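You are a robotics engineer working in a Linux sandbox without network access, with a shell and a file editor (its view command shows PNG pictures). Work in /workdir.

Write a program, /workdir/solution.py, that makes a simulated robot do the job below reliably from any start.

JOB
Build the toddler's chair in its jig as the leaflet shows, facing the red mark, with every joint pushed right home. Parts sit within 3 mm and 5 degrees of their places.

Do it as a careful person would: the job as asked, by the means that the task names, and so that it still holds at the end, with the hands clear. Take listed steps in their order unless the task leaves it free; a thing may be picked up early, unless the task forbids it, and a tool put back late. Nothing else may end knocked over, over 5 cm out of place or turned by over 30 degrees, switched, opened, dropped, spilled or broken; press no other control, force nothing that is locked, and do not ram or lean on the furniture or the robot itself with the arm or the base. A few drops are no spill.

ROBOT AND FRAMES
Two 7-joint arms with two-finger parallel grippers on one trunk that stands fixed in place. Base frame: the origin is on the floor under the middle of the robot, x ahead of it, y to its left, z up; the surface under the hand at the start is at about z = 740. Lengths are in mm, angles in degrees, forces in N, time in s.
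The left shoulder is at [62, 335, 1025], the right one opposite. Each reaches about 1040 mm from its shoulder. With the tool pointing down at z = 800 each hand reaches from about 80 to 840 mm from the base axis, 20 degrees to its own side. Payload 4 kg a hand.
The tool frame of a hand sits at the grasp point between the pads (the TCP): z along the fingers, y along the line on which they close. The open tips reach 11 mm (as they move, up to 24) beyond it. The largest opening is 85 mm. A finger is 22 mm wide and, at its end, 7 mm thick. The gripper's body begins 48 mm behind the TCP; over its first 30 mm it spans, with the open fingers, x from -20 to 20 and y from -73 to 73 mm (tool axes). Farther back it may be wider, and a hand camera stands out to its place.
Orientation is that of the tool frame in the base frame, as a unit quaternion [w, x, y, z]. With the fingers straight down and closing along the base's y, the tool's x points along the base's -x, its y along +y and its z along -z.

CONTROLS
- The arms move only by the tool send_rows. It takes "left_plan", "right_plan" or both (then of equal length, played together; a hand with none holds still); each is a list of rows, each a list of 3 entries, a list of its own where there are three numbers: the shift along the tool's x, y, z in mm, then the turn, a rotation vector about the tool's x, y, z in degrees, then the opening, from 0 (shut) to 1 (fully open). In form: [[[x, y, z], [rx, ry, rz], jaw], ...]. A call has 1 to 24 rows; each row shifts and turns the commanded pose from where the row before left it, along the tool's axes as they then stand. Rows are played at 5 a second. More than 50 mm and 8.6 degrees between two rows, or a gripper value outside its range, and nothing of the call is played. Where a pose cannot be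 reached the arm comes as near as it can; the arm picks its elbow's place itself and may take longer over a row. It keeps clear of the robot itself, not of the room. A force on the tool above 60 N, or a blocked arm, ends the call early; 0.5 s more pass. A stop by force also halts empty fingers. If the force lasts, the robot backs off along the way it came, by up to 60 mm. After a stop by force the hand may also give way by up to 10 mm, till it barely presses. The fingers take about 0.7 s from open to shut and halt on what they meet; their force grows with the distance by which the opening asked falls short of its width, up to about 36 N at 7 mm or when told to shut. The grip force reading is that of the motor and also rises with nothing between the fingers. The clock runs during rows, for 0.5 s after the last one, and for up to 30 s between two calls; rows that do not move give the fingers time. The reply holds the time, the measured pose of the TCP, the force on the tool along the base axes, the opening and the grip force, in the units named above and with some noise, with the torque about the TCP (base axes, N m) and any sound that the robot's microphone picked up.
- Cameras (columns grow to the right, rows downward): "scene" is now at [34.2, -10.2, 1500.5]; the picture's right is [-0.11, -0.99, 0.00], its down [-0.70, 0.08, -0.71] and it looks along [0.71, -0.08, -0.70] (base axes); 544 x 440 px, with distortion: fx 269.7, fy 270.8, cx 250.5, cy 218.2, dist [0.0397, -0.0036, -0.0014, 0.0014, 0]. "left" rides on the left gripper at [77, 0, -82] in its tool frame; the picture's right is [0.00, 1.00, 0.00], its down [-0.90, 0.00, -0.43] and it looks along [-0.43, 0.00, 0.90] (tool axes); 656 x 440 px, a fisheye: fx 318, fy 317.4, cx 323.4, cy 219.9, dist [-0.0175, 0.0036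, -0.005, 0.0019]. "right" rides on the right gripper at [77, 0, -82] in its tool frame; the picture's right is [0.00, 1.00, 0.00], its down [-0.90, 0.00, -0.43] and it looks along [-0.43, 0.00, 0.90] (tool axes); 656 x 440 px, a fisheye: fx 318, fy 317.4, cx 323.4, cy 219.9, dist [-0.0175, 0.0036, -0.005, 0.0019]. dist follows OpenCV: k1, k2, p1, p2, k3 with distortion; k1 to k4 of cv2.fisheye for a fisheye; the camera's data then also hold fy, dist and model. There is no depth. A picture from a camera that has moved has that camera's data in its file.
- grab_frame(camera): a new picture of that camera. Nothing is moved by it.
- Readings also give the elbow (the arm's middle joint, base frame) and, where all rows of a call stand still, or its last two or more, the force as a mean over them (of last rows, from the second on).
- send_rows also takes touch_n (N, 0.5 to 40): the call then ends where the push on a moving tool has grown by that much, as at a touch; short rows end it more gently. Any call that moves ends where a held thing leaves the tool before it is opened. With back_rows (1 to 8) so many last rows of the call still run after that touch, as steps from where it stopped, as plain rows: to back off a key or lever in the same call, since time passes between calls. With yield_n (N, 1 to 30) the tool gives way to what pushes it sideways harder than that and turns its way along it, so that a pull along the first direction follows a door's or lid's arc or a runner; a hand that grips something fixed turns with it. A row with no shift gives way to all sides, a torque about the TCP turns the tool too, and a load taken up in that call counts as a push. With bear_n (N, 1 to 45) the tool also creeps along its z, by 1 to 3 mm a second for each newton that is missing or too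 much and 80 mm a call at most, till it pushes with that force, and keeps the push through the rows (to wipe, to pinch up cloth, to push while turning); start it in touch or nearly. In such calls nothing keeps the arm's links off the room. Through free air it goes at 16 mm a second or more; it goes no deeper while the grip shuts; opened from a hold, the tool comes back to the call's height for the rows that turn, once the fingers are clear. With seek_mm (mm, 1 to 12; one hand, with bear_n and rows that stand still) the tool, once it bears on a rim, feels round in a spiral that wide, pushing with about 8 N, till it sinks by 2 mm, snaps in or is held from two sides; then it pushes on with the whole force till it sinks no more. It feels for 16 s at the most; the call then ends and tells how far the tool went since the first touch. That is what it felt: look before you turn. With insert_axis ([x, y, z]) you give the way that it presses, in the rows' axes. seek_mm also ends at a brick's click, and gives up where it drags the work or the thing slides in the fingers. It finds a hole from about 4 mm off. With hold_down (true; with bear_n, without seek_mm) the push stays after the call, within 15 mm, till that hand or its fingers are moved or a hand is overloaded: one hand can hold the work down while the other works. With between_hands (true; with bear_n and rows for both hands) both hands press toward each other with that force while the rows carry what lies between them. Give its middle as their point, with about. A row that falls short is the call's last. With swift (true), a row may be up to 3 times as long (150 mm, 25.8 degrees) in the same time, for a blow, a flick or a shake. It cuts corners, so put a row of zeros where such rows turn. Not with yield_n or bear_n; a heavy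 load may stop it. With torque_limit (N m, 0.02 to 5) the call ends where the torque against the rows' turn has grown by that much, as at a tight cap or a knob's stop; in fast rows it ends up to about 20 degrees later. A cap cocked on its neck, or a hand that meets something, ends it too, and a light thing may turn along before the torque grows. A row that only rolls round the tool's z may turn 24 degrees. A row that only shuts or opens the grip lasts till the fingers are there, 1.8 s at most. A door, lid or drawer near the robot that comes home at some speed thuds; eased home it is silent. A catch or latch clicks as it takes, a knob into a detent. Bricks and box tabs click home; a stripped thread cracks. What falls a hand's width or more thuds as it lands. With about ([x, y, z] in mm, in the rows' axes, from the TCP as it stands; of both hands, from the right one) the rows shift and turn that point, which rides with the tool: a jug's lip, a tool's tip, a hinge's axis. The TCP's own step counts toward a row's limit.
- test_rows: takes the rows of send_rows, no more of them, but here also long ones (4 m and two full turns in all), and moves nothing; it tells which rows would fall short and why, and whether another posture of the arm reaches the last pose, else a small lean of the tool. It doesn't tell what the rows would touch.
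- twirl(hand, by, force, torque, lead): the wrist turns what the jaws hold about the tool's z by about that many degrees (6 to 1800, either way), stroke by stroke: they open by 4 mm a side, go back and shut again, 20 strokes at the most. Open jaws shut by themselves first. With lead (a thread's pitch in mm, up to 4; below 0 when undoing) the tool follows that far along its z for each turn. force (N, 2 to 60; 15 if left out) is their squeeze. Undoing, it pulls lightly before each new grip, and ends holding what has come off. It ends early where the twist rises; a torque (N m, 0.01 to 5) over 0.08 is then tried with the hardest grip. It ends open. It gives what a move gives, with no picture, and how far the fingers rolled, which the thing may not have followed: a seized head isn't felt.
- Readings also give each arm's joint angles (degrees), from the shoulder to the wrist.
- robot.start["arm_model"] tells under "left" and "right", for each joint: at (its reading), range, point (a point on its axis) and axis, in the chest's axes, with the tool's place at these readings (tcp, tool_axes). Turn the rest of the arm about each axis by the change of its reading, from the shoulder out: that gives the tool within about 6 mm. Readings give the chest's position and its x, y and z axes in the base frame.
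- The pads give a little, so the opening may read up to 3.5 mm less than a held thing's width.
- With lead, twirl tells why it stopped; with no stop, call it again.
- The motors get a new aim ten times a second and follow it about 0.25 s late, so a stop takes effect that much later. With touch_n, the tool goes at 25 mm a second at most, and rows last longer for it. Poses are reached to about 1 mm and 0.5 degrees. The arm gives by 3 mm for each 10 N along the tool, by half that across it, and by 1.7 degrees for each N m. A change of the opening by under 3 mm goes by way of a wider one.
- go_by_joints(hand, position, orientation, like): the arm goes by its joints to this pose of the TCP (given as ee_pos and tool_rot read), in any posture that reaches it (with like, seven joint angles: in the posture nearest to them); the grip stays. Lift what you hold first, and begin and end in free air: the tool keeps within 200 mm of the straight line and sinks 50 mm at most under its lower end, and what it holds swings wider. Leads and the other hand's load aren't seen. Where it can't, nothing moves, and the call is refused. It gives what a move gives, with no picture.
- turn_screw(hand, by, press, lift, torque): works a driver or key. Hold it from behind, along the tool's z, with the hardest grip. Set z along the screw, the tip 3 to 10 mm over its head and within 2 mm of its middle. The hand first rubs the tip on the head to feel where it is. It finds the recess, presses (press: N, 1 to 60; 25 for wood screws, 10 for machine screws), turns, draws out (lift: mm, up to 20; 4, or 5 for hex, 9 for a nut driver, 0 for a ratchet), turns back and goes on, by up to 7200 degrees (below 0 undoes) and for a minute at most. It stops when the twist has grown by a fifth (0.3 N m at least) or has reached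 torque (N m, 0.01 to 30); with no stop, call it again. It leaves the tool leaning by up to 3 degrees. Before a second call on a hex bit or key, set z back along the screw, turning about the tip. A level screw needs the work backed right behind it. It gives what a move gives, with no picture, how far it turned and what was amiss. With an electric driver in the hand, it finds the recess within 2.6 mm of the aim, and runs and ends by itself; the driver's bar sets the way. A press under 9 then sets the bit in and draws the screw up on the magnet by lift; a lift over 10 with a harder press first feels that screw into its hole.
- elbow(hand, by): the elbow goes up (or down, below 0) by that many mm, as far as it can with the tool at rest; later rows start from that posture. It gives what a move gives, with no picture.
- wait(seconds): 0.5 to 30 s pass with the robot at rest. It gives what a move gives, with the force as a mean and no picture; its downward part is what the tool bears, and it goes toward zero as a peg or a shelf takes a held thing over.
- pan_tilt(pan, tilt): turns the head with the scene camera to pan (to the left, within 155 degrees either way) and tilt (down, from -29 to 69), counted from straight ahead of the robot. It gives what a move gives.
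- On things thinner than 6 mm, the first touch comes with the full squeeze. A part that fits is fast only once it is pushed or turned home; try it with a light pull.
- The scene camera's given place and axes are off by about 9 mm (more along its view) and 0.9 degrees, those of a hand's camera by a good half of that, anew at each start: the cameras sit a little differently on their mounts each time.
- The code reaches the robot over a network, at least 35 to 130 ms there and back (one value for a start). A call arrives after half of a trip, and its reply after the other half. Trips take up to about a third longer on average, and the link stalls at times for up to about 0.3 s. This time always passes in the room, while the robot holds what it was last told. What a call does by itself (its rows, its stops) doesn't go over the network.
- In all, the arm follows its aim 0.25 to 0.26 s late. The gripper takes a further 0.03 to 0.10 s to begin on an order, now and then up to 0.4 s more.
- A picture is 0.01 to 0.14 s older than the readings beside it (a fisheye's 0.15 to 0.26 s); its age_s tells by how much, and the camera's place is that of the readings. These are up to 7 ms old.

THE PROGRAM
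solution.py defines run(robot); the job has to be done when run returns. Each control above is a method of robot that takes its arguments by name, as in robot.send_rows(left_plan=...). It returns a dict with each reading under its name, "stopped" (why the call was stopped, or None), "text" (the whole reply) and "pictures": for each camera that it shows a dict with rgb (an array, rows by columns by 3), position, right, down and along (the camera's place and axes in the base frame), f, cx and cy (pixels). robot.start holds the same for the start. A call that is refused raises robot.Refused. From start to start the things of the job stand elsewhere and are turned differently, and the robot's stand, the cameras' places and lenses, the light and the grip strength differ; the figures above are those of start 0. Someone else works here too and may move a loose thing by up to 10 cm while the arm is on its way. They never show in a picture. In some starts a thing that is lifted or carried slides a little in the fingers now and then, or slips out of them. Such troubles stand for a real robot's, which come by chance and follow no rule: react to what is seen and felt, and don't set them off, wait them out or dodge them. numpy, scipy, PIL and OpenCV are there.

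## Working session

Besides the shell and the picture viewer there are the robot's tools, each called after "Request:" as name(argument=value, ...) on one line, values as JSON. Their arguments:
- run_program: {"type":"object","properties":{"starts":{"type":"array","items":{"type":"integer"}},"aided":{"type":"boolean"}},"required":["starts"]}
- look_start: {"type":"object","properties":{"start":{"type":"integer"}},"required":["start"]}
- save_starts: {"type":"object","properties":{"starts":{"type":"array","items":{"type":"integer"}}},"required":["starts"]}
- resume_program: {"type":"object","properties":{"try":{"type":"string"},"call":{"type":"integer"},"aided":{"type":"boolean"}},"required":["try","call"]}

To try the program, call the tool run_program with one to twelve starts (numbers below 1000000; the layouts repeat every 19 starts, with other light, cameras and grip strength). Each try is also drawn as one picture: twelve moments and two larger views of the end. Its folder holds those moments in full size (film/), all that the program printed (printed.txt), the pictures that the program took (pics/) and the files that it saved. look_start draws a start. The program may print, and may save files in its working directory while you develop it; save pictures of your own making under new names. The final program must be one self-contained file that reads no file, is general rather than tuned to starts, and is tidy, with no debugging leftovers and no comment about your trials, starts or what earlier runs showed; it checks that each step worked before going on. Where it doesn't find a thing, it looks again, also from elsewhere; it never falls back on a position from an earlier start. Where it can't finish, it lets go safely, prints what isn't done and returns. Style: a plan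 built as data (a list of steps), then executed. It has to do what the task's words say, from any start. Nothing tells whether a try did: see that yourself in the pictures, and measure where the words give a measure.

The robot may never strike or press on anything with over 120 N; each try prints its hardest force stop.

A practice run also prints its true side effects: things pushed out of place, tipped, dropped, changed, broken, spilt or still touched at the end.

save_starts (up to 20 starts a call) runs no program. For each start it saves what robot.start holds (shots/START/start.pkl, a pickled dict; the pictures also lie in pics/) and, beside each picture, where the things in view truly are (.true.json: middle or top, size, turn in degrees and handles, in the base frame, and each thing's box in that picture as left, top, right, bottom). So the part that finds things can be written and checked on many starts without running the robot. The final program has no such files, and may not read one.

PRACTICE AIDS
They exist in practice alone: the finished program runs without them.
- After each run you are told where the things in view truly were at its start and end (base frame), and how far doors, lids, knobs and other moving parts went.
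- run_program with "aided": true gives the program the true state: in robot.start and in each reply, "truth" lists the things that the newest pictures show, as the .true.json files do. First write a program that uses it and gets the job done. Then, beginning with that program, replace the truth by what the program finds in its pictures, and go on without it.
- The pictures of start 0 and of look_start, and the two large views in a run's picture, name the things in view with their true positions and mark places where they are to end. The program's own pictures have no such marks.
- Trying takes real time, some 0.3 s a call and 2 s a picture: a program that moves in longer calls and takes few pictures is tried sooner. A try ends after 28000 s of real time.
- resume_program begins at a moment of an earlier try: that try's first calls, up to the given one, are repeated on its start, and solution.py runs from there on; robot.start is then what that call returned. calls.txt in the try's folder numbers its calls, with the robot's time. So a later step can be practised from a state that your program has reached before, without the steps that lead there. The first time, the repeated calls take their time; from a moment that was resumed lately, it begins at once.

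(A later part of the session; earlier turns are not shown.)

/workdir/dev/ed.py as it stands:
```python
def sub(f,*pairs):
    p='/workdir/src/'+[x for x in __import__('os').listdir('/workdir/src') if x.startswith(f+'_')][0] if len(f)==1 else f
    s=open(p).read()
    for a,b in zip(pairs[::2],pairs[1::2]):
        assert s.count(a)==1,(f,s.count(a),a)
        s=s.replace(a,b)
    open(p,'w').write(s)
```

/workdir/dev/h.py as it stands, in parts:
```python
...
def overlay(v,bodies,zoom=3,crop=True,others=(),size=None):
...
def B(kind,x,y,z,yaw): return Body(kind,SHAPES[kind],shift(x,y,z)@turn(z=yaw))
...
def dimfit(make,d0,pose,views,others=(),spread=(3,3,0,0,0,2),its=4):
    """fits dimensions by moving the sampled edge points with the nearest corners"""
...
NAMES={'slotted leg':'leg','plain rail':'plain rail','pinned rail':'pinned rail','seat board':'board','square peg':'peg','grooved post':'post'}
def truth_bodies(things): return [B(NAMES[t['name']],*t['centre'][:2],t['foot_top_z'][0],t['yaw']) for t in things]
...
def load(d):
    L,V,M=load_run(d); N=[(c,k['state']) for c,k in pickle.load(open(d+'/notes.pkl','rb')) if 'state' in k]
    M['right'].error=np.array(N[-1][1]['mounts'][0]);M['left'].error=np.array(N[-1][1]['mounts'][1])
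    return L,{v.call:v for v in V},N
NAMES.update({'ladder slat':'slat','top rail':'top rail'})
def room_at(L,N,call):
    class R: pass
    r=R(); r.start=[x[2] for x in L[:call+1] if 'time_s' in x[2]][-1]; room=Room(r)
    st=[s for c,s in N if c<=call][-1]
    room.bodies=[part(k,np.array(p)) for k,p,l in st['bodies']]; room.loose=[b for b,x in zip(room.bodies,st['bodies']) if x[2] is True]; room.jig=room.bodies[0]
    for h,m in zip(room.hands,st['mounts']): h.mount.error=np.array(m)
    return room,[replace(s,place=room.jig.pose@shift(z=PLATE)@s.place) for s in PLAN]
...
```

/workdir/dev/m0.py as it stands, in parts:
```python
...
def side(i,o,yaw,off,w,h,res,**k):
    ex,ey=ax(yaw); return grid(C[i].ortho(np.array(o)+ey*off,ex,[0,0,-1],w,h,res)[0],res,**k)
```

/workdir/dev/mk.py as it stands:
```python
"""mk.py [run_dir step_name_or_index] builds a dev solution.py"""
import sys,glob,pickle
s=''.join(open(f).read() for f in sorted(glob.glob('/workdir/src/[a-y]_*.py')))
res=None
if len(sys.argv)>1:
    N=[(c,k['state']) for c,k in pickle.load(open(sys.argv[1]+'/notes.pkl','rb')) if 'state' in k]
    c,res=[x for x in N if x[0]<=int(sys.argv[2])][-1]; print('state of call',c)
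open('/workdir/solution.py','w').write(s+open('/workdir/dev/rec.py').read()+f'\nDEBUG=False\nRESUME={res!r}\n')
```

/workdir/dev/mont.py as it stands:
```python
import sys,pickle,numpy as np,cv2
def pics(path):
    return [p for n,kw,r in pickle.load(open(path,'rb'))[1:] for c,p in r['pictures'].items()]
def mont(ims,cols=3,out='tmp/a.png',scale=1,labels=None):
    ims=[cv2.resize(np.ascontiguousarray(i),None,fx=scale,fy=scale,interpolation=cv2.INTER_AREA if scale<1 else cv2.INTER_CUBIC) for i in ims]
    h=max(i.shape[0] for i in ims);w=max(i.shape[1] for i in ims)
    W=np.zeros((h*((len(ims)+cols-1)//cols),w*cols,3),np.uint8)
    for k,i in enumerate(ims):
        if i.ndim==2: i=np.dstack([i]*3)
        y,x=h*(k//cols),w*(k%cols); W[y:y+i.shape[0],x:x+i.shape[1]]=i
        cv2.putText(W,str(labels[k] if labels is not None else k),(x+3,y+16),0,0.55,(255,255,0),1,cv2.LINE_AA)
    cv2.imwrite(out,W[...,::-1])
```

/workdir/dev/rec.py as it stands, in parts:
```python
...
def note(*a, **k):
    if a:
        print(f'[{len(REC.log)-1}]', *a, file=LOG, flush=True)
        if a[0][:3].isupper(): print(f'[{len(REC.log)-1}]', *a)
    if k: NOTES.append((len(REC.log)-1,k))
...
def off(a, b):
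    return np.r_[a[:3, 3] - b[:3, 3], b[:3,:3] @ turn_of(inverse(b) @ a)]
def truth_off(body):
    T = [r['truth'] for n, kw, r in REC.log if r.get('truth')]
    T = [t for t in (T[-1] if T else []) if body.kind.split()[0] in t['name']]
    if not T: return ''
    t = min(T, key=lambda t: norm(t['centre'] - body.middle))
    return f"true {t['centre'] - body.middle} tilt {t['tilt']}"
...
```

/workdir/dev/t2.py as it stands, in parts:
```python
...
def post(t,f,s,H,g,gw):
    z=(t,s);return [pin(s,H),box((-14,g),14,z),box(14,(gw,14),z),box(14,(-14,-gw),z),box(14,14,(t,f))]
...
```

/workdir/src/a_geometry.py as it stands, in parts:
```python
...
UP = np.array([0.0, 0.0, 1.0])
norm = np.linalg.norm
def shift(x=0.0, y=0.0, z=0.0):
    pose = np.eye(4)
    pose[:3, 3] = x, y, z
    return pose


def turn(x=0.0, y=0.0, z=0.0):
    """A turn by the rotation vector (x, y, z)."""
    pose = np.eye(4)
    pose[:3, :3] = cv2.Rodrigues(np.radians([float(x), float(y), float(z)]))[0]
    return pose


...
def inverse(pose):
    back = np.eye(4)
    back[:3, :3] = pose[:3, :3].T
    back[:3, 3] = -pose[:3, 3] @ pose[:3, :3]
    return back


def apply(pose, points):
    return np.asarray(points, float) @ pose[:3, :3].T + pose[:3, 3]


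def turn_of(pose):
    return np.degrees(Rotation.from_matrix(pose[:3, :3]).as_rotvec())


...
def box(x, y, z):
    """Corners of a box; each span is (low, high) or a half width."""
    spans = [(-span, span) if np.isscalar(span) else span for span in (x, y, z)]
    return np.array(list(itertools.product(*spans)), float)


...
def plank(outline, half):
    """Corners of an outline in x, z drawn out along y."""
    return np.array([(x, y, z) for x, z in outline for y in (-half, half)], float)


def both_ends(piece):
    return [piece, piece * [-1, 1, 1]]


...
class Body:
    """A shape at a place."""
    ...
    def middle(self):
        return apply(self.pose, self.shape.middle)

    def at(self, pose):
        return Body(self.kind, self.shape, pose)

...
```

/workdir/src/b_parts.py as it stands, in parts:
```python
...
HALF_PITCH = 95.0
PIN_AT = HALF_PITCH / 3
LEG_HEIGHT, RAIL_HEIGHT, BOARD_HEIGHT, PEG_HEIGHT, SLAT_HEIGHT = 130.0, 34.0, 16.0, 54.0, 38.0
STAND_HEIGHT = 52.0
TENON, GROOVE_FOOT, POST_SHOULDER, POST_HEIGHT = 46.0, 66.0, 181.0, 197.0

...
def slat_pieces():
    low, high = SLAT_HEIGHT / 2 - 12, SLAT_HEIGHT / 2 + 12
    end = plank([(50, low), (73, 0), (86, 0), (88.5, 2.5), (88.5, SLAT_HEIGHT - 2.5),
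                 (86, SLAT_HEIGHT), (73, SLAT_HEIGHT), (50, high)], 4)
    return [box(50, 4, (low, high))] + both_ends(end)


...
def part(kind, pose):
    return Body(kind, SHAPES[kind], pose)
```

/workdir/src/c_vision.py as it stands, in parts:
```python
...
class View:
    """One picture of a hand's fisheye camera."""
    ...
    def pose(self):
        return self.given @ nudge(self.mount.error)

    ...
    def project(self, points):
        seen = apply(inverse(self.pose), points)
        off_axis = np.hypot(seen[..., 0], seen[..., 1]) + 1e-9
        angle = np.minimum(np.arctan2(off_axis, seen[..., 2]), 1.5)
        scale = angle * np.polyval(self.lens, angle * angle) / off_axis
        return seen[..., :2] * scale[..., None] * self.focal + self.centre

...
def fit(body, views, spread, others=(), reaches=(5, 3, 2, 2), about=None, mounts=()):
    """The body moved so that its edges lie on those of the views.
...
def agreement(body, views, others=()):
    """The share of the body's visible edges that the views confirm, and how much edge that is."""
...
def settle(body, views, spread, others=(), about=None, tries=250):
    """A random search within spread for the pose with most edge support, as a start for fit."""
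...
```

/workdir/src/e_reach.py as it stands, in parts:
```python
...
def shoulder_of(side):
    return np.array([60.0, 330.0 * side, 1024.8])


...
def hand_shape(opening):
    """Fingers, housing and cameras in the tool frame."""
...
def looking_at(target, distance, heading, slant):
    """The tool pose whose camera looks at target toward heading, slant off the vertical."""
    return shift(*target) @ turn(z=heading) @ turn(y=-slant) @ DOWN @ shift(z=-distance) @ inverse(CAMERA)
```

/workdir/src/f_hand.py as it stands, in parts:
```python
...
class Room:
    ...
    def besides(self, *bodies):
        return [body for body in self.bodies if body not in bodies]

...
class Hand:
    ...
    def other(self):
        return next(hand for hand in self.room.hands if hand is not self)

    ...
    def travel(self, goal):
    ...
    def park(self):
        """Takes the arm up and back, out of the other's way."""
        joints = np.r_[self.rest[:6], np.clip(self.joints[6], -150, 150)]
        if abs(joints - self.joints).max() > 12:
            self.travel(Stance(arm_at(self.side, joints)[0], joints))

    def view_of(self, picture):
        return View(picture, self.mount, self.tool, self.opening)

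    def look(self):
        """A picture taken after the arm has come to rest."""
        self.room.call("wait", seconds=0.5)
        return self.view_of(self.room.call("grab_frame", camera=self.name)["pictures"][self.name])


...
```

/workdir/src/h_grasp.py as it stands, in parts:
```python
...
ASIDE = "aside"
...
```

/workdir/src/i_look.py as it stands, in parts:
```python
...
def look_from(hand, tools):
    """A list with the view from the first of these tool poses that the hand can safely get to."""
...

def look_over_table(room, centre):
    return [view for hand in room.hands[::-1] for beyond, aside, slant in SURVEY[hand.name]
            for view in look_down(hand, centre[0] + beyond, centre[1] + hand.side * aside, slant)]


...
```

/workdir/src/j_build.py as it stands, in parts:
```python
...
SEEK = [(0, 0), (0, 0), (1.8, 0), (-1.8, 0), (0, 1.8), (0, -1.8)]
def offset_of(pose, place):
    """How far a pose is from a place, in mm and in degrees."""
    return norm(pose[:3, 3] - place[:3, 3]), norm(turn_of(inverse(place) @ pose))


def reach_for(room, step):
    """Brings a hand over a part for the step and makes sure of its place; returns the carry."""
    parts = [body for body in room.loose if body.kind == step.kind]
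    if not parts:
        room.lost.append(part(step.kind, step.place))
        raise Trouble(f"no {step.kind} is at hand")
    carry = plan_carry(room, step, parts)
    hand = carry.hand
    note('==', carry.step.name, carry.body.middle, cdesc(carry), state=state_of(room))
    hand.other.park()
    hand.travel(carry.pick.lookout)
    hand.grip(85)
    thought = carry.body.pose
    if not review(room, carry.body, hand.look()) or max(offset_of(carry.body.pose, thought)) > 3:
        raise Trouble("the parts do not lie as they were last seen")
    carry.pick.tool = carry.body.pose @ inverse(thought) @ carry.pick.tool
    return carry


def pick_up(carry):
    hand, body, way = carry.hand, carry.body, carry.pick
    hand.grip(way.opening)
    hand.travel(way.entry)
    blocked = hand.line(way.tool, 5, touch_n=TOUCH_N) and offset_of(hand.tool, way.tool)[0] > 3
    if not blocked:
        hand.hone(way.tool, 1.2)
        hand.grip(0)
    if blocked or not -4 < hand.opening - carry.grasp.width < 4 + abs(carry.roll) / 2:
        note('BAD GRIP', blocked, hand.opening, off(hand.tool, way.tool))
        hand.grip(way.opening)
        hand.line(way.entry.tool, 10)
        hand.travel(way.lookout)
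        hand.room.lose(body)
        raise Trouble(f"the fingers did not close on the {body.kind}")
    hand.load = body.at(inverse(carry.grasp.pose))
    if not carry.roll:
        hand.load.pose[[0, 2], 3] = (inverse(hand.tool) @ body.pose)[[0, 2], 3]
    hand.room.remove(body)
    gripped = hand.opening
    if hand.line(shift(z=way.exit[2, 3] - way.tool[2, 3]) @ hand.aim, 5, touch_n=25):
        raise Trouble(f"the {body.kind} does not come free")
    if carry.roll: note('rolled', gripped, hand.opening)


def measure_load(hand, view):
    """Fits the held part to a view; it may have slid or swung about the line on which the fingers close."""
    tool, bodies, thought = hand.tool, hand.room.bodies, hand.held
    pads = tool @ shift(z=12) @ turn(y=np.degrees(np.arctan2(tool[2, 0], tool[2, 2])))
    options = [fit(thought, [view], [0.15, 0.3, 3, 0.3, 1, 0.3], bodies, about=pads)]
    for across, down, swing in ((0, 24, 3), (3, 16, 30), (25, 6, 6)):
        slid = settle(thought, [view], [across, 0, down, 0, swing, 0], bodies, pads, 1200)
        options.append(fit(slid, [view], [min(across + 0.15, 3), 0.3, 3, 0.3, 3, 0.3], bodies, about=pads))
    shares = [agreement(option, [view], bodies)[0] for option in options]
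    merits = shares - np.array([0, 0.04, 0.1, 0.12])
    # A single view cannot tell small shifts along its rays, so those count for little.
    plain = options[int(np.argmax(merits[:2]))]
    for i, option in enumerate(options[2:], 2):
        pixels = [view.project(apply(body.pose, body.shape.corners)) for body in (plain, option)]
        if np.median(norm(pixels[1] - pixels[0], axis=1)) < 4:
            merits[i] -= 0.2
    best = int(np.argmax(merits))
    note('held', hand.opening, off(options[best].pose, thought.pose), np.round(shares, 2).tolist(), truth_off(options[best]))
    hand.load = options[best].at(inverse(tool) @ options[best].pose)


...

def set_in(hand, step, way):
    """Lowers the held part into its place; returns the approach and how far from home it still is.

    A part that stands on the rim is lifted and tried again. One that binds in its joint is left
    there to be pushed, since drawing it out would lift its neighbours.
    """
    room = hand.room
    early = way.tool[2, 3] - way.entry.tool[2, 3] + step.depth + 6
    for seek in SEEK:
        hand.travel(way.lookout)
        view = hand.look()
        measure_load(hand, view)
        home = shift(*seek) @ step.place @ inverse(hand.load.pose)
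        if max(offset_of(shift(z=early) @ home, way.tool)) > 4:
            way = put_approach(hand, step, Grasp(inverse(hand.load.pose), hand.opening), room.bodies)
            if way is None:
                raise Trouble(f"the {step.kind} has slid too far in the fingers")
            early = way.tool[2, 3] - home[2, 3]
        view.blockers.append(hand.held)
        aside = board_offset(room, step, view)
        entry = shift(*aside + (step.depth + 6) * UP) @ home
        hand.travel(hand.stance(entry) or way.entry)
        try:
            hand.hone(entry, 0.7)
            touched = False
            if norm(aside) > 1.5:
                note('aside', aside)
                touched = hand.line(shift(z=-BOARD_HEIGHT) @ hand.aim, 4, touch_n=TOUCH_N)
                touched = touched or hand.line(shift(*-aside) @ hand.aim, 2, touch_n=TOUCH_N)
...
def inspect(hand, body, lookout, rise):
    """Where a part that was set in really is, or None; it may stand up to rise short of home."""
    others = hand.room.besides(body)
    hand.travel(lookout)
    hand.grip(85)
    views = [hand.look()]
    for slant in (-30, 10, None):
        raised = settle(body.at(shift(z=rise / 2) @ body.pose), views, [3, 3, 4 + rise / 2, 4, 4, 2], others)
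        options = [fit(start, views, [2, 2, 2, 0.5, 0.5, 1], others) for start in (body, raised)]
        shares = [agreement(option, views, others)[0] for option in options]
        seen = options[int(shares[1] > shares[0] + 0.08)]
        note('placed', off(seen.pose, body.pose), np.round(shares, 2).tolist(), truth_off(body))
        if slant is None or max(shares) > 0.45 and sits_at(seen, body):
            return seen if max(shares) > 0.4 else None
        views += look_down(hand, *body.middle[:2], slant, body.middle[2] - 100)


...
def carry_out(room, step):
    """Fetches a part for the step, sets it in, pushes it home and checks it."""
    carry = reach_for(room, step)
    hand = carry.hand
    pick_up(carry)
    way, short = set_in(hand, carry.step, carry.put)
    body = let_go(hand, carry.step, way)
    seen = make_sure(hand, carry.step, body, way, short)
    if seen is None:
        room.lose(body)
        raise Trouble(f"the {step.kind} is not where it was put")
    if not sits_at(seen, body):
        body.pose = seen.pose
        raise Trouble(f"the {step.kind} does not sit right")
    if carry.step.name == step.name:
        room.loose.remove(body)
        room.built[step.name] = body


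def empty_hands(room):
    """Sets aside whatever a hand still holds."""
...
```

Request:
resume_program(try="014_start16", call=403, aided=true)

```text
start 16: the program ran to its end; ended at 781 s after 57 calls; force stops 0; side effects: tc post2 is still touched; picture: runs/015_start16/film.png
truly, at the start (base frame, mm): slotted leg middle [465.0, -417.0, 805.0], turned 126.0 degrees; slotted leg middle [386.0, -283.0, 805.0], turned 119.0 degrees; slotted leg middle [380.0, -395.0, 805.0], turned -110.0 degrees; slotted leg middle [413.0, -525.0, 805.0], turned 44.0 degrees; plain rail middle [730.0, -514.0, 757.0], turned 2.0 degrees; plain rail middle [491.0, -279.0, 757.0], turned -123.0 degrees; pinned rail middle [797.0, -87.0, 765.0], turned -56.0 degrees; pinned rail middle [584.0, -247.0, 765.0], turned -95.0 degrees; seat board middle [392.0, 309.0, 748.0], turned -92.0 degrees; seat board middle [473.0, 314.0, 748.0], turned -92.0 degrees; seat board middle [593.0, 315.0, 748.0], turned -90.0 degrees; seat board middle [675.0, 317.0, 748.0], turned -87.0 degrees; square peg middle [567.0, -427.0, 793.0], turned -89.0 degrees; square peg middle [622.0, -425.0, 793.0], turned -89.0 degrees; grooved post middle [697.0, -423.0, 844.0], turned -89.0 degrees; grooved post middle [762.0, -422.0, 844.0], turned 91.0 degrees
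truly, at the end (base frame, mm): slotted leg middle [625.0, -90.0, 823.0], turned 90.0 degrees; slotted leg middle [435.0, 100.0, 823.0], turned -90.0 degrees; slotted leg middle [435.0, -90.0, 823.0], turned 0.0 degrees; plain rail middle [435.0, 5.0, 871.0], turned 90.0 degrees; pinned rail middle [530.0, -90.0, 879.0], turned 0.0 degrees; pinned rail middle [530.0, 100.0, 879.0], turned 0.0 degrees; seat board middle [624.0, 1.0, 896.0], turned -89.0 degrees; seat board middle [498.0, 4.0, 896.0], turned -90.0 degrees; seat board middle [562.0, 5.0, 896.0], turned -90.0 degrees; seat board middle [435.0, 5.0, 896.0], turned -90.0 degrees; square peg middle [435.0, -90.0, 881.0], turned 0.0 degrees; grooved post middle [696.0, -424.0, 844.0], turned -89.0 degrees; grooved post middle [289.0, -354.0, 1038.0], turned -116.0 degrees; ladder slat middle [671.0, -268.0, 767.0], turned -90.0 degrees; ladder slat middle [715.0, -268.0, 767.0], turned -90.0 degrees; ladder slat middle [759.0, -268.0, 767.0], turned -90.0 degrees
[56] TROUBLE left post: the post does not go into its place 
[56] TROUBLE left post: there is no place to set down the post 
[56] TROUBLE left post: there is no place to set down the post 
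[56] TROUBLE left post: there is no place to set down the post 
[56] TROUBLE left post: there is no place to set down the post 
[56] TROUBLE left post: there is no place to set down the post 
[56] TROUBLE left post: there is no place to set down the post 
[56] TROUBLE left post: there is no place to set down the post 
[56] TROUBLE left post: there is no place to set down the post 
[56] TROUBLE left post: there is no place to set down the post 
[56] TROUBLE left post: there is no place to set down the post 
[56] TROUBLE left post: there is no place to set down the post 
NOT DONE ['left post', 'right post', 'lowest slat', 'middle slat', 'highest slat', 'top rail']
real 81 in calls 78 cpu 4
```

```bash
cd /workdir; export OMP_NUM_THREADS=1; grep -v "no place" runs/015_start16/notes.txt | head -30 | cut -c1-200; cat > tmp/q.py <<'E'
exec(open('dev/h.py').read())
L,V,N=load('runs/015_start16')
room,steps=room_at(L,N,5)
cs=sorted(V); print(cs)
ims=[]
for c in cs[1:5:3]:
    v=V[c]; T=[t for t in v.truth if t['name'] in('grooved post','seat board')]
    print([(t['centre'],t['yaw']) for t in T])
    ims.append(overlay(v,truth_bodies(T),1.4,crop=False))
mont(ims,2)
E
python tmp/q.py
```

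```text
[0] == left post [ 761.5 -421.8  844.5] r s30/30 r0 g0 e0
[4] seen [-0.6 -0.2  0.  -0.  -0.  -0.9] [0.59, 157.16]
[13] held 28.0 [-0.   2.2 -1.5  0.8 -0.1 -0.1] [0.64, 0.63, 0.64, 0.58] true [-0.1 -1.3  1. ] tilt 0
[14] aside [-1.6  2.7  0. ]
[17] in True [-0.4 -0.1 29.4 -0.1 -0.1 -0.2] 0.0 [ 0.9  1.2 -0.4]
[21] held 28.0 [-0.  -0.4 -0.  -0.1  0.1 -0. ] [0.64, 0.64, 0.67, 0.65] true [ 0.2 -1.1  1.3] tilt 0
[24] aside [-1.6  2.5  0. ]
[25] in True [-2.1  2.4 45.2 -0.   0.2  0.2] 0.0 [-0.2  0.4  0.7]
[29] held 28.0 [ 0.   0.  -0.2  0.  -0.  -0. ] [0.64, 0.64, 0.66, 0.59] true [-0.2 -0.4  1.8] tilt 0
[30] aside [-1.8  2.2  0. ]
[31] in True [-2.5  1.3 45.2  0.3 -0.1  0.3] 0.0 [-0.1  0.2  0.2]
[35] held 28.0 [-0.   0.  -0.2  0.  -0.  -0. ] [0.63, 0.63, 0.68, 0.63] true [ 0.2 -0.6  1.3] tilt 0
[38] aside [-2.1  2.2  0. ]
[39] in True [-2.8  2.1 44.9  0.1  0.3  0.2] 0.0 [ 0.1  0.2 -0.4]
[43] held 28.0 [ 0.   0.   0.1  0.   0.  -0. ] [0.64, 0.64, 0.58, 0.68] true [ 0.3 -1.1  1.7] tilt 0
[46] aside [-1.8  2.7  0. ]
[47] in True [-2.6  2.2 45.   0.   0.1  0.1] 0.0 [-0.8 -0.6  0.6]
[51] held 28.0 [ 0.   0.5 -0.1  0.1  0.  -0. ] [0.63, 0.63, 0.66, 0.64] true [-0.1 -0.8  1.5] tilt 0
[54] aside [-1.6  2.3  0. ]
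[55] in True [-2.2  2.4 44.6  0.2 -0.   0. ] 0.0 [ 0.2 -0.2 -0.5]
[56] TROUBLE left post: the post does not go into its place 
[4, 13, 21, 29, 35, 43, 51]
[([625.0, 5.0, 896.0], -90.0), ([498.0, 4.0, 896.0], -90.0), ([562.0, 5.0, 896.0], -90.0), ([435.0, 5.0, 896.0], -90.0), ([696.0, -424.0, 844.0], -89.0), ([624.0, 100.0, 1038.0], -90.0)]
[([624.0, 1.0, 896.0], -89.0), ([498.0, 4.0, 896.0], -90.0), ([562.0, 5.0, 896.0], -90.0), ([435.0, 5.0, 896.0], -90.0), ([696.0, -424.0, 844.0], -89.0), ([625.0, 100.0, 1038.0], -90.0)]
```

View /workdir/tmp/a.png

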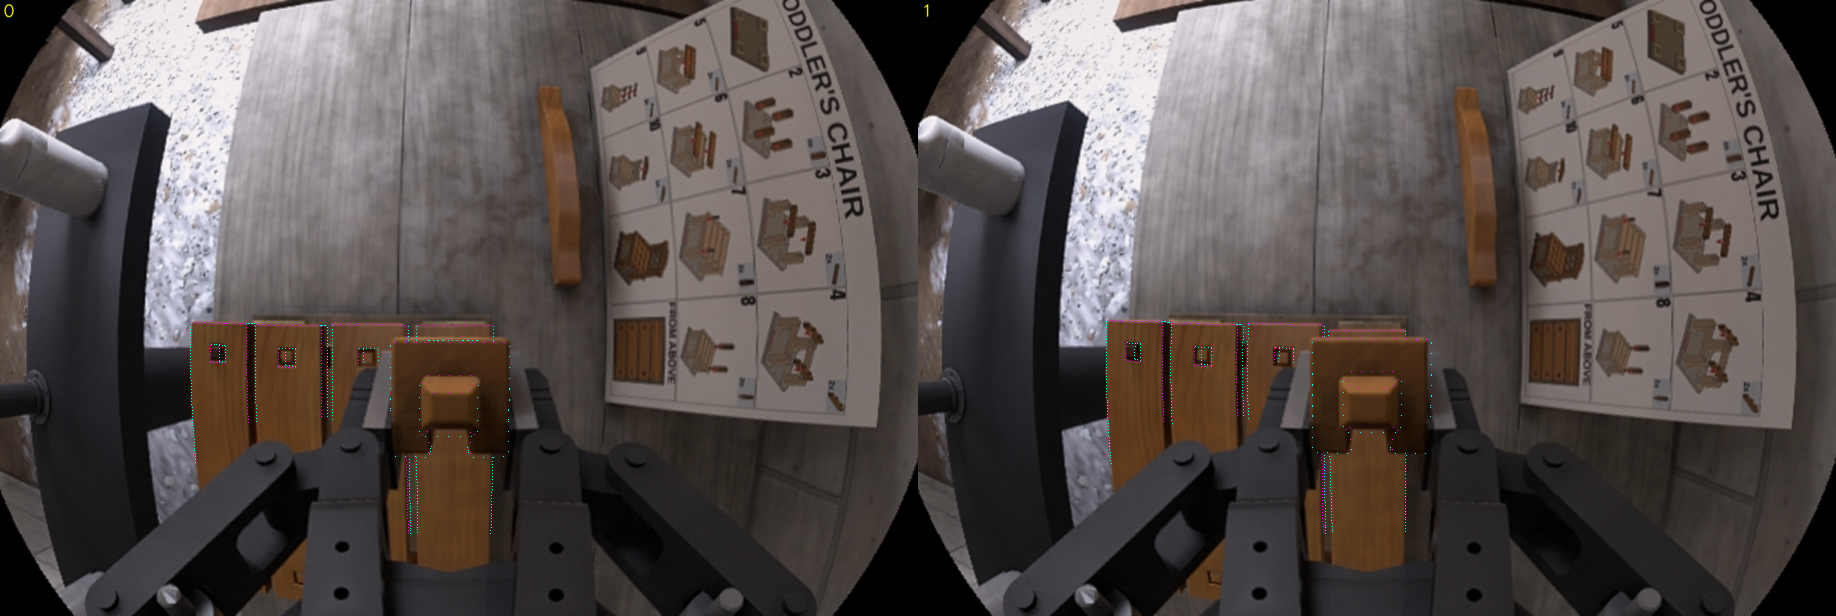

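```bash
cd /workdir; export OMP_NUM_THREADS=1; python - <<'E'
exec(open('dev/ed.py').read())
sub('i','''    hand.other.park()
    for stance in filter''','''    if not hand.other.load:
        hand.other.park()
    for stance in filter''',
'''def look_over_table''','''def look_across(hand, target):
    """A list with a view of a spot from the side."""
    x, y, _ = target - shoulder_of(hand.side)
    bearing = np.degrees(np.arctan2(y, x))
    tries = itertools.product((45, 30), (300, 370, 440), (-30, -60, 0), (180, 0))
    return look_from(hand, (looking_at(target, distance, bearing + hand.side * round_by + over, -slant if over else slant)
                            for slant, distance, round_by, over in tries))


def look_over_table''')
sub('f','''        return View(picture, self.mount, self.tool, self.opening)
''','''        view = View(picture, self.mount, self.tool, self.opening)
        if self.other.load:
            view.blockers.append(Body("hand", hand_shape(round(self.other.opening)), self.other.tool))
        return view
''')
s=open('src/j_build.py').read()
a=s.index('def measure_load'); b=s.index('def set_in')
s=s[:a]+'''def measure_load(hand, views):
    """Fits the held part to the views; it may have slid or swung about the line on which the fingers close."""
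    tool, bodies, thought = hand.tool, hand.room.bodies, hand.held
    pads = tool @ shift(z=12) @ turn(y=np.degrees(np.arctan2(tool[2, 0], tool[2, 2])))
    play = 0.1 if len(views) == 1 and thought.kind == "post" else 1.0
    options = [fit(thought, views, [0.15, 0.3, 3, 0.2, play, 0.2], bodies, about=pads)]
    for across, down, swing in ((0, 24, 3 * play), (3, 16, 30), (25, 6, 6)):
        slid = settle(thought, views, [across, 0, down, 0, swing, 0], bodies, pads, 1200)
        options.append(fit(slid, views, np.clip([across, 0, down, 0, swing, 0], 0.2, 3), bodies, about=pads))
    shares = [agreement(option, views, bodies)[0] for option in options]
    merits = shares - np.array([0, 0.04, 0.1, 0.12])
    # A single view cannot tell small shifts along its rays, so those count for little.
    plain = options[int(np.argmax(merits[:2]))]
    for i, option in enumerate(options[2:], 2):
        pixels = [[view.project(apply(body.pose, body.shape.corners)) for view in views] for body in (plain, option)]
        if np.median(norm(np.subtract(*pixels), axis=2), axis=1).max() < 4:
            merits[i] -= 0.2
    best = int(np.argmax(merits))
    note('held', hand.opening, off(options[best].pose, thought.pose), np.round(shares, 2).tolist(), truth_off(options[best]))
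    hand.load = options[best].at(inverse(tool) @ options[best].pose)


def board_offset(hand, step, views):
    """How far the hole in the board lies off the mortise under it, for a peg or a post."""
    boards = [body for body in hand.room.built.values() if body.kind == "board"]
    if step.kind not in ("peg", "post") or step.name == ASIDE or not boards:
        return np.zeros(3)
    mortise = step.place[:3, 3]
    board = min(boards, key=lambda body: norm(body.middle - mortise))
    if len(views) > 1:
        others = [hand.held, *hand.room.besides(board)]
        board.pose = fit(settle(board, views, [4, 4, 0, 0, 0, 1.5], others), views, [2, 2, 0, 0, 0, 1], others).pose
    holes = apply(board.pose, [[-HALF_PITCH, 0, 0], [HALF_PITCH, 0, 0]])
    return min((holes - mortise) * [1, 1, 0], key=norm)


'''+s[b:]
open('src/j_build.py','w').write(s)
sub('j','''    for seek in SEEK:
        hand.travel(way.lookout)
        view = hand.look()
        measure_load(hand, view)
''','''    for failures, seek in enumerate(SEEK):
        hand.travel(way.lookout)
        views = [hand.look()]
        if failures:
            views += look_across(hand.other, step.place[:3, 3] + (step.depth + 20) * UP)
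            hand.other.park()
        measure_load(hand, views)
''','''        view.blockers.append(hand.held)
        aside = board_offset(room, step, view)
''','''        aside = board_offset(hand, step, views)
''','''        hand.load.pose[[0, 2], 3] = (inverse(hand.tool) @ body.pose)[[0, 2], 3]
''','''        # The fingers centre and square the part between them; along the pads it stays where it was.
        miss = inverse(hand.tool) @ way.tool
        hand.load.pose = shift(*miss[:3, 3] * [1, 0, 1]) @ turn(y=turn_of(miss)[1]) @ hand.load.pose
''','''        room.built[step.name] = body
''','''        room.built[step.name] = body
        if step.kind == "board":
            body.pose = shift(z=body.middle[2] - seen.middle[2]) @ seen.pose
''')
E
python dev/mk.py runs/014_start16 43
```

```text
state of call 43
```

Request:
resume_program(try="014_start16", call=403, aided=true)

```text
start 16: the program ran to its end; ended at 985 s after 149 calls; force stops 0; side effects: none; picture: runs/016_start16/film.png
truly, at the start (base frame, mm): slotted leg middle [465.0, -417.0, 805.0], turned 126.0 degrees; slotted leg middle [386.0, -283.0, 805.0], turned 119.0 degrees; slotted leg middle [380.0, -395.0, 805.0], turned -110.0 degrees; slotted leg middle [413.0, -525.0, 805.0], turned 44.0 degrees; plain rail middle [730.0, -514.0, 757.0], turned 2.0 degrees; plain rail middle [491.0, -279.0, 757.0], turned -123.0 degrees; pinned rail middle [797.0, -87.0, 765.0], turned -56.0 degrees; pinned rail middle [584.0, -247.0, 765.0], turned -95.0 degrees; seat board middle [392.0, 309.0, 748.0], turned -92.0 degrees; seat board middle [473.0, 314.0, 748.0], turned -92.0 degrees; seat board middle [593.0, 315.0, 748.0], turned -90.0 degrees; seat board middle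 [675.0, 317.0, 748.0], turned -87.0 degrees; square peg middle [567.0, -427.0, 793.0], turned -89.0 degrees; square peg middle [622.0, -425.0, 793.0], turned -89.0 degrees; grooved post middle [697.0, -423.0, 844.0], turned -89.0 degrees; grooved post middle [762.0, -422.0, 844.0], turned 91.0 degrees
truly, at the end (base frame, mm): slotted leg middle [625.0, -90.0, 823.0], turned 90.0 degrees; slotted leg middle [435.0, 100.0, 823.0], turned -90.0 degrees; slotted leg middle [435.0, -90.0, 823.0], turned 0.0 degrees; plain rail middle [435.0, 5.0, 871.0], turned 90.0 degrees; pinned rail middle [530.0, -90.0, 879.0], turned 0.0 degrees; pinned rail middle [530.0, 100.0, 879.0], turned 0.0 degrees; seat board middle [625.0, 5.0, 896.0], turned -90.0 degrees; seat board middle [498.0, 4.0, 896.0], turned -90.0 degrees; seat board middle [562.0, 5.0, 896.0], turned -90.0 degrees; seat board middle [435.0, 5.0, 896.0], turned -90.0 degrees; square peg middle [435.0, 100.0, 881.0], turned 0.0 degrees; square peg middle [435.0, -90.0, 881.0], turned 0.0 degrees; grooved post middle [625.0, -90.0, 956.0], turned 90.0 degrees; grooved post middle [625.0, 100.0, 956.0], turned -90.0 degrees; ladder slat middle [624.0, 4.0, 1019.0], turned -90.0 degrees; ladder slat middle [624.0, 5.0, 980.0], turned -90.0 degrees
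[28] TROUBLE right post: the parts do not lie as they were last seen 
NOT DONE []
real 211 in calls 198 cpu 13
```

```bash
cd /workdir; uniq runs/016_start16/notes.txt | head -70 | cut -c1-170
```

```text
[0] == left post [ 761.5 -421.8  844.5] r s30/30 r0 g0 e0
[4] seen [-0.5 -0.1  0.  -0.   0.  -0.9] [0.65, 157.28]
[13] held 27.9 [-0.1  0.  -0.5 -0.  -0.  -0. ] [0.55, 0.56, 0.5, 0.57] true [ 0.2 -0.2  0.4] tilt 0
[15] in True [ 0.2  0.3  0.3  0.1 -0.1 -0.2] 0.0 [-0.6 -0.3  0.8]
[21] placed [ 0.4 -0.2 -2.3  0.1 -0.  -0.1] [0.41, 0.44] true [0.5 0.  0.3] tilt 0
[25] placed [ 0.1  1.2 -0.3  0.2  0.2  0.6] [0.55, 0.55] true [0.5 0.  0.3] tilt 0
[25] == right post [ 696.5 -423.5  844.5] r s0/0 r0 g0 e0
[28] seen [  0.1   0.3   0.   -0.    0.  -90. ] [0.6, 186.01]
[28] TROUBLE right post: the parts do not lie as they were last seen 
[28] == right post [ 696.6 -423.3  844.5] r s0/0 r0 g0 e0
[31] seen [-0.3 -0.  -0.  -0.  -0.  -0.6] [0.57, 174.17]
[40] held 28.0 [-0.2 -0.1 -0.2 -0.   0.1  0. ] [0.6, 0.62, 0.64, 0.65] true [ 0.  -0.   0.5] tilt 0
[42] in True [ 0.7 -0.1  0.4 -0.  -0.3  0.1] 0.0 [ 0.2  0.3 -0.2]
[48] placed [-0.3 -0.5  0.5 -0.1  0.3  0.3] [0.71, 0.69] true [0.5 0.  0.3] tilt 0
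[48] == lowest slat [ 759.  -268.1  767. ] r s15/15 r0 g1 e0
[52] seen [-0.3 -0.4 -0.   0.   0.  -0.2] [0.84, 166.87]
[61] held 8.3 [-0.2  0.  -0.8  0.1 -0.   0. ] [0.66, 0.68, 0.68, 0.69] true [-0.1  0.2  1.4] tilt 0
[63] in True [-0.2  0.1 -2.3 -0.2 -0.3  0.1] 0.0 [-0.6 -0.3  0.2]
[69] placed [-1.3 -0.1 -0.6  0.  -0.1 -0. ] [0.6, 0.55] true [ 0.5  1.  -1.2] tilt 0
[69] == middle slat [ 715.  -267.7  767. ] r s15/15 r0 g0 e0
[73] seen [-0.5 -0.2  0.  -0.   0.  -0.2] [0.84, 170.29]
[82] held 8.0 [-0.4 -0.  -0.5 -0.1 -0.  -0. ] [0.64, 0.62, 0.62, 0.6] true [-0.1  0.3  0.8] tilt 0
[86] in True [-1.  -0.1 -1.  -0.1 -0.  -0. ] -0.0 [ 0.8 -0.6  0.3]
[92] placed [-3.  -0.8  1.5  0.7  1.7 -0.1] [0.37, 0.57] true [-0.5  0.  -0.2] tilt 0
[96] placed [-3.1 -0.   1.3 -0.4  2.3 -0.2] [0.55, 0.65] true [-0.5  0.  -0.2] tilt 0
[96] == highest slat [ 670.9 -267.6  767. ] r s15/15 r0 g0 e0
[102] seen [-1.5  0.2 -0.   0.   0.  -0.5] [0.79, 170.59]
[113] held 8.0 [-0.3  0.  -1.   0.1  0.  -0. ] [0.66, 0.61, 0.61, 0.6] true [0.  0.4 1.5] tilt 0
[117] in True [-0.4  0.4 -0.4  0.  -0.3  0.2] 0.0 [-0.7  0.2  1.1]
[123] placed [-0.3 -0.8 -1.5 -0.  -0.2  0. ] [0.44, 0.47] true [-0.5  0.   0.8] tilt 0
[123] == top rail [742.5 292.7 766. ] l s22/23 r0 g0 e0
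[128] seen [-0.1  2.1 -0.   0.  -0.  -0. ] [0.84, 193.86]
[140] held 23.9 [ 0.1 -0.2 -0.3 -0.5  0.  -0.1] [0.64, 0.65, 0.74, 0.75] 
[142] in True [ 0.2  0.4  0.8 -0.4 -0.2  0.1] 0.0 [0.1 0.5 0.2]
[148] placed [ 0.2 -0.3  0.   0.2 -0.1  0.2] [0.77, 0.77] 
```

View /workdir/runs/016_start16/film.png

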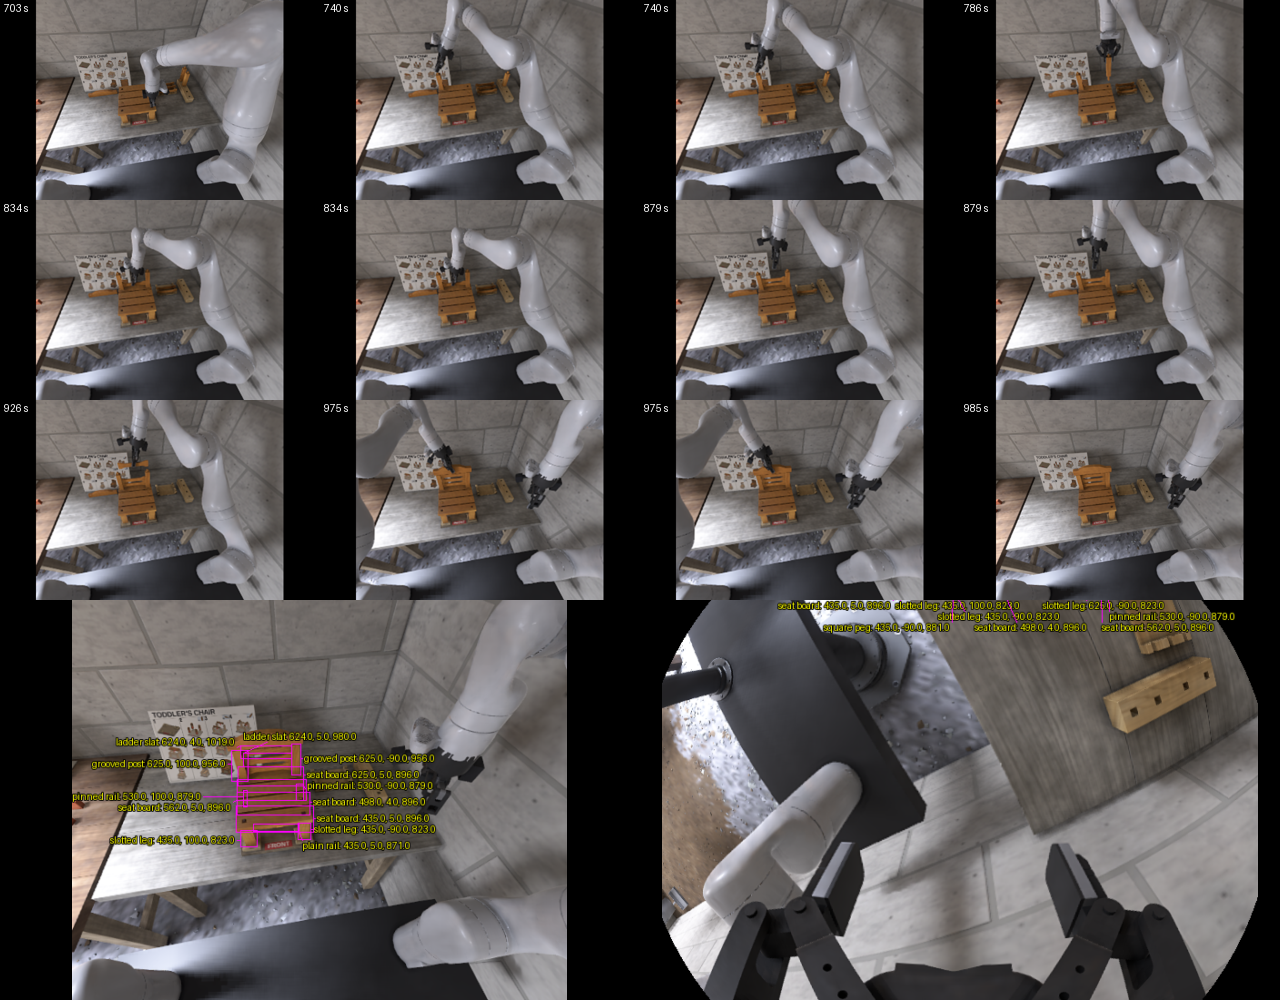

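```bash
cd /workdir; export OMP_NUM_THREADS=1; cat > tmp/q.py <<'E'
exec(open('dev/h.py').read())
L,V,N=load('runs/016_start16')
room,steps=room_at(L,N,123)
ims=[]
for c,n in ((69,17),(96,18),(123,19),(148,20)):
    v=V[c]; print([(t['centre'],t['size'],t['foot_top_z']) for t in v.truth if t['name'] not in NAMES or 'slat' in t['name']])
    bs=[part(s.kind,s.place) for s in steps[:n]]
    ims.append(overlay(v,bs[14:],3,others=bs[:14],size=(800,450)))
mont(ims,2)
E
python tmp/q.py
```

```text
[([671.0, -267.0, 767.0], [176.0, 8.0, 39.0], [748.0, 787.0]), ([715.0, -268.0, 767.0], [176.0, 8.0, 39.0], [748.0, 787.0]), ([625.0, 6.0, 941.0], [176.0, 8.0, 39.0], [922.0, 961.0]), ([743.0, 293.0, 766.0], [240.0, 24.0, 52.0], [740.0, 792.0])]
[([670.0, -267.0, 767.0], [176.0, 8.0, 39.0], [748.0, 787.0]), ([624.0, 5.0, 980.0], [176.0, 8.0, 39.0], [961.0, 1000.0]), ([624.0, 6.0, 941.0], [176.0, 8.0, 39.0], [922.0, 961.0]), ([743.0, 293.0, 766.0], [240.0, 24.0, 52.0], [740.0, 792.0])]
[([624.0, 5.0, 1019.0], [176.0, 8.0, 39.0], [1000.0, 1038.0]), ([624.0, 5.0, 980.0], [176.0, 8.0, 39.0], [961.0, 1000.0]), ([624.0, 6.0, 941.0], [176.0, 8.0, 39.0], [922.0, 961.0])]
[([624.0, 4.0, 1019.0], [176.0, 8.0, 39.0], [1000.0, 1038.0]), ([624.0, 5.0, 980.0], [176.0, 8.0, 39.0], [961.0, 1000.0]), ([624.0, 5.0, 941.0], [176.0, 8.0, 39.0], [922.0, 961.0])]
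```

View /workdir/tmp/a.png

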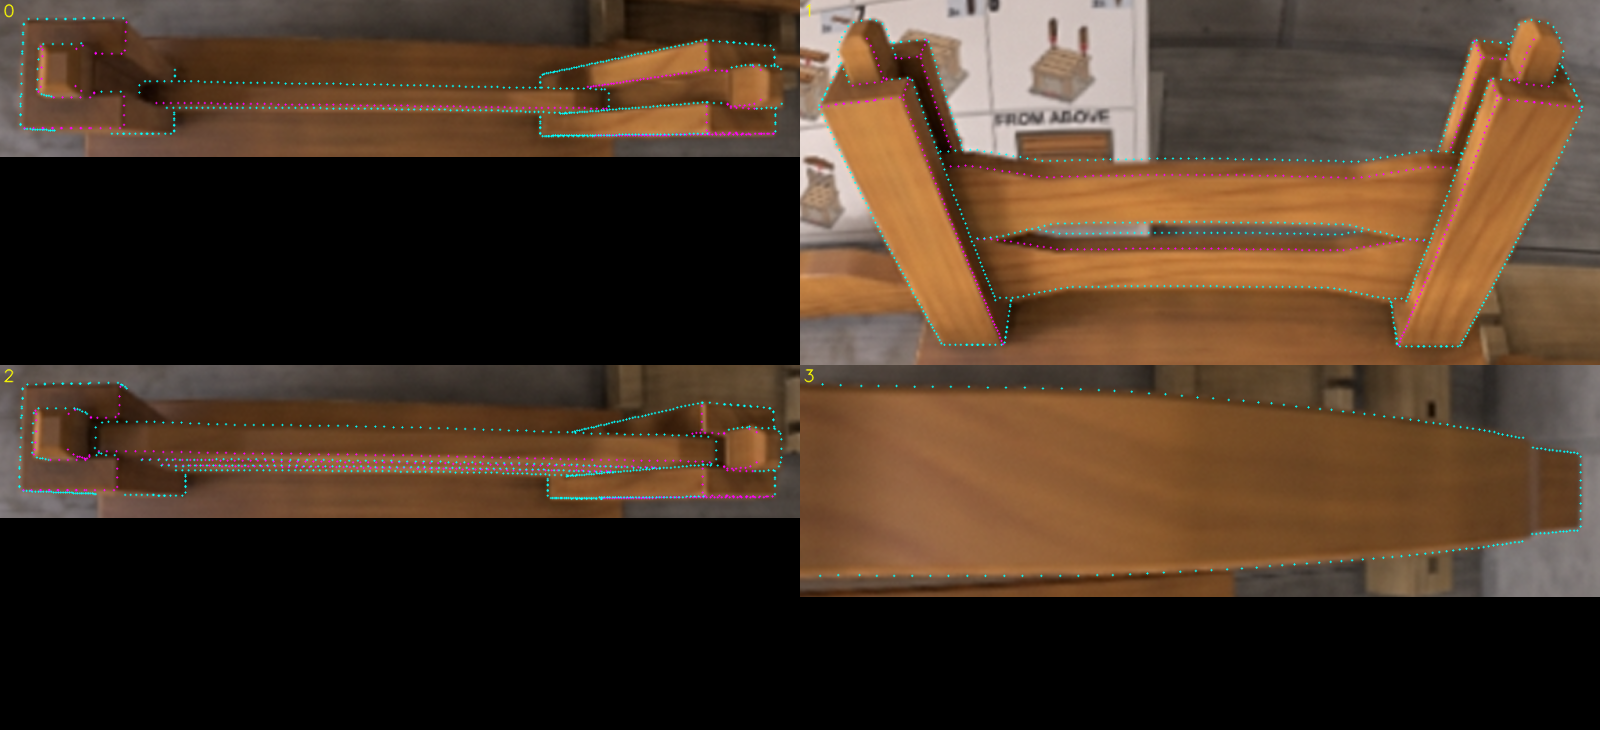

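```bash
cd /workdir; export OMP_NUM_THREADS=1; cat > tmp/q.py <<'E'
exec(open('dev/h.py').read())
L,V,N=load('runs/016_start16')
room,steps=room_at(L,N,123)
print({(t['name'],tuple(t['size']),tuple(t['foot_top_z'])) for c in (96,148,128) for t in V[c].truth if 'post' in t['name'] or t['name'] not in NAMES})
H=38.7
def slat(w,a,b,e):
    low,high=H/2-w,H/2+w
    return [box(a,4,(low,high))]+both_ends(plank([(a,low),(b,0),(e-2.5,0),(e,2.5),(e,H-2.5),(e-2.5,H),(b,H),(a,high)],4))
bs=[part(s.kind,s.place) for s in steps[:16]]
dimfit(slat,[12,50,73,88],B('slat',624.5,5,960.7,90).pose,[V[96]],bs,(1,1,0.2,0.2,0.2,0.5),3)
dimfit(slat,[12,50,73,88],B('slat',624.5,5.5,922,90).pose,[V[96]],bs+[B('slat',624.5,5,960.7,90)],(1,1,0.2,0.2,0.2,0.5),3)
rack=[b for b in room.bodies if b.kind=='rack']
dimfit(slat,[12,50,73,88],B('slat',671,-267.5,748,90).pose,[V[52],V[73],V[28]],rack,(1,1,0.2,0.2,0.2,0.5),3)
def top(a,b,c,d,e,h):
    crown=[(0,52),(30,a),(55,b),(c,d),(c,0)]
    return [plank(crown+[(-x,z) for x,z in crown],12)]+both_ends(box((c,e),12,(0,h)))
b=dimfit(top,[50.5,47,86,32,120,32],B('top rail',743,293,740,90).pose@turn(z=0),[V[c] for c in (13,21,25,128)],bs,(2,2,0,0,0,5),3)
L2,V2,_=load('runs/013_start16')
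b=dimfit(top,[50.5,47,86,32,120,32],b.pose,[v for c,v in V2.items() if v.hand=='left'],bs,(2,2,0,0,0,5),3)
E
python tmp/q.py
```

```text
{('arched top rail', (240.0, 24.0, 52.0), (740.0, 792.0)), ('grooved post', (28.0, 28.0, 197.0), (858.0, 1055.0))}
dims [12.  51.5 72.  88. ] score 0.715 x [623.56   5.36 960.7 ] yaw 90.01 lean 0.15
dims [12.   51.25 70.   88.75] score 0.823 x [623.87   5.73 921.9 ] yaw 90.24 lean 0.04
dims [12.   50.25 75.   88.  ] score 0.687 x [ 670.71 -267.52  747.99] yaw 89.65 lean 0.02
dims [ 49.5   47.    86.    32.   117.25  32.  ] score 0.76 x [742.36 292.83 740.  ] yaw 92.12 lean 0.00
dims [ 50.5  46.5  86.   32.  119.5  32. ] score 0.747 x [742.4  292.95 740.  ] yaw 92.22 lean 0.00
```

```bash
cd /workdir; export OMP_NUM_THREADS=1; python - <<'E'
exec(open('dev/ed.py').read())
sub('b',"16.0, 54.0, 38.0","16.0, 54.0, 38.7","46.0, 66.0, 181.0","46.0, 64.0, 181.0",
"""plank([(50, low), (73, 0), (86, 0), (88.5, 2.5), (88.5, SLAT_HEIGHT - 2.5),
                 (86, SLAT_HEIGHT), (73, SLAT_HEIGHT), (50, high)], 4)""","""plank([(51, low), (72, 0), (85.5, 0), (88, 2.5), (88, SLAT_HEIGHT - 2.5),
                 (85.5, SLAT_HEIGHT), (72, SLAT_HEIGHT), (51, high)], 4)""","box(50, 4,","box(51, 4,","118.5","119.5")
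sub('j','''        options = [fit(start, views, [2, 2, 2, 0.5, 0.5, 1], others) for start in (body, raised)]
        shares = [agreement(option, views, others)[0] for option in options]
        seen = options[int(shares[1] > shares[0] + 0.08)]
''','''        options = [fit(body, views, [1, 1, 0.2, 0.1, 0.1, 0.5], others), fit(raised, views, [2] * 6, others)]
        shares = [agreement(option, views, others)[0] for option in options]
        seen = options[int(shares[1] > shares[0] + 0.1 and max(offset_of(options[1].pose, body.pose)) > 4.5)]
''')
sub('dev/h.py',"'top rail':'top rail'","'arched top rail':'top rail'")
E
python dev/mk.py
```

```text
(no output)
```

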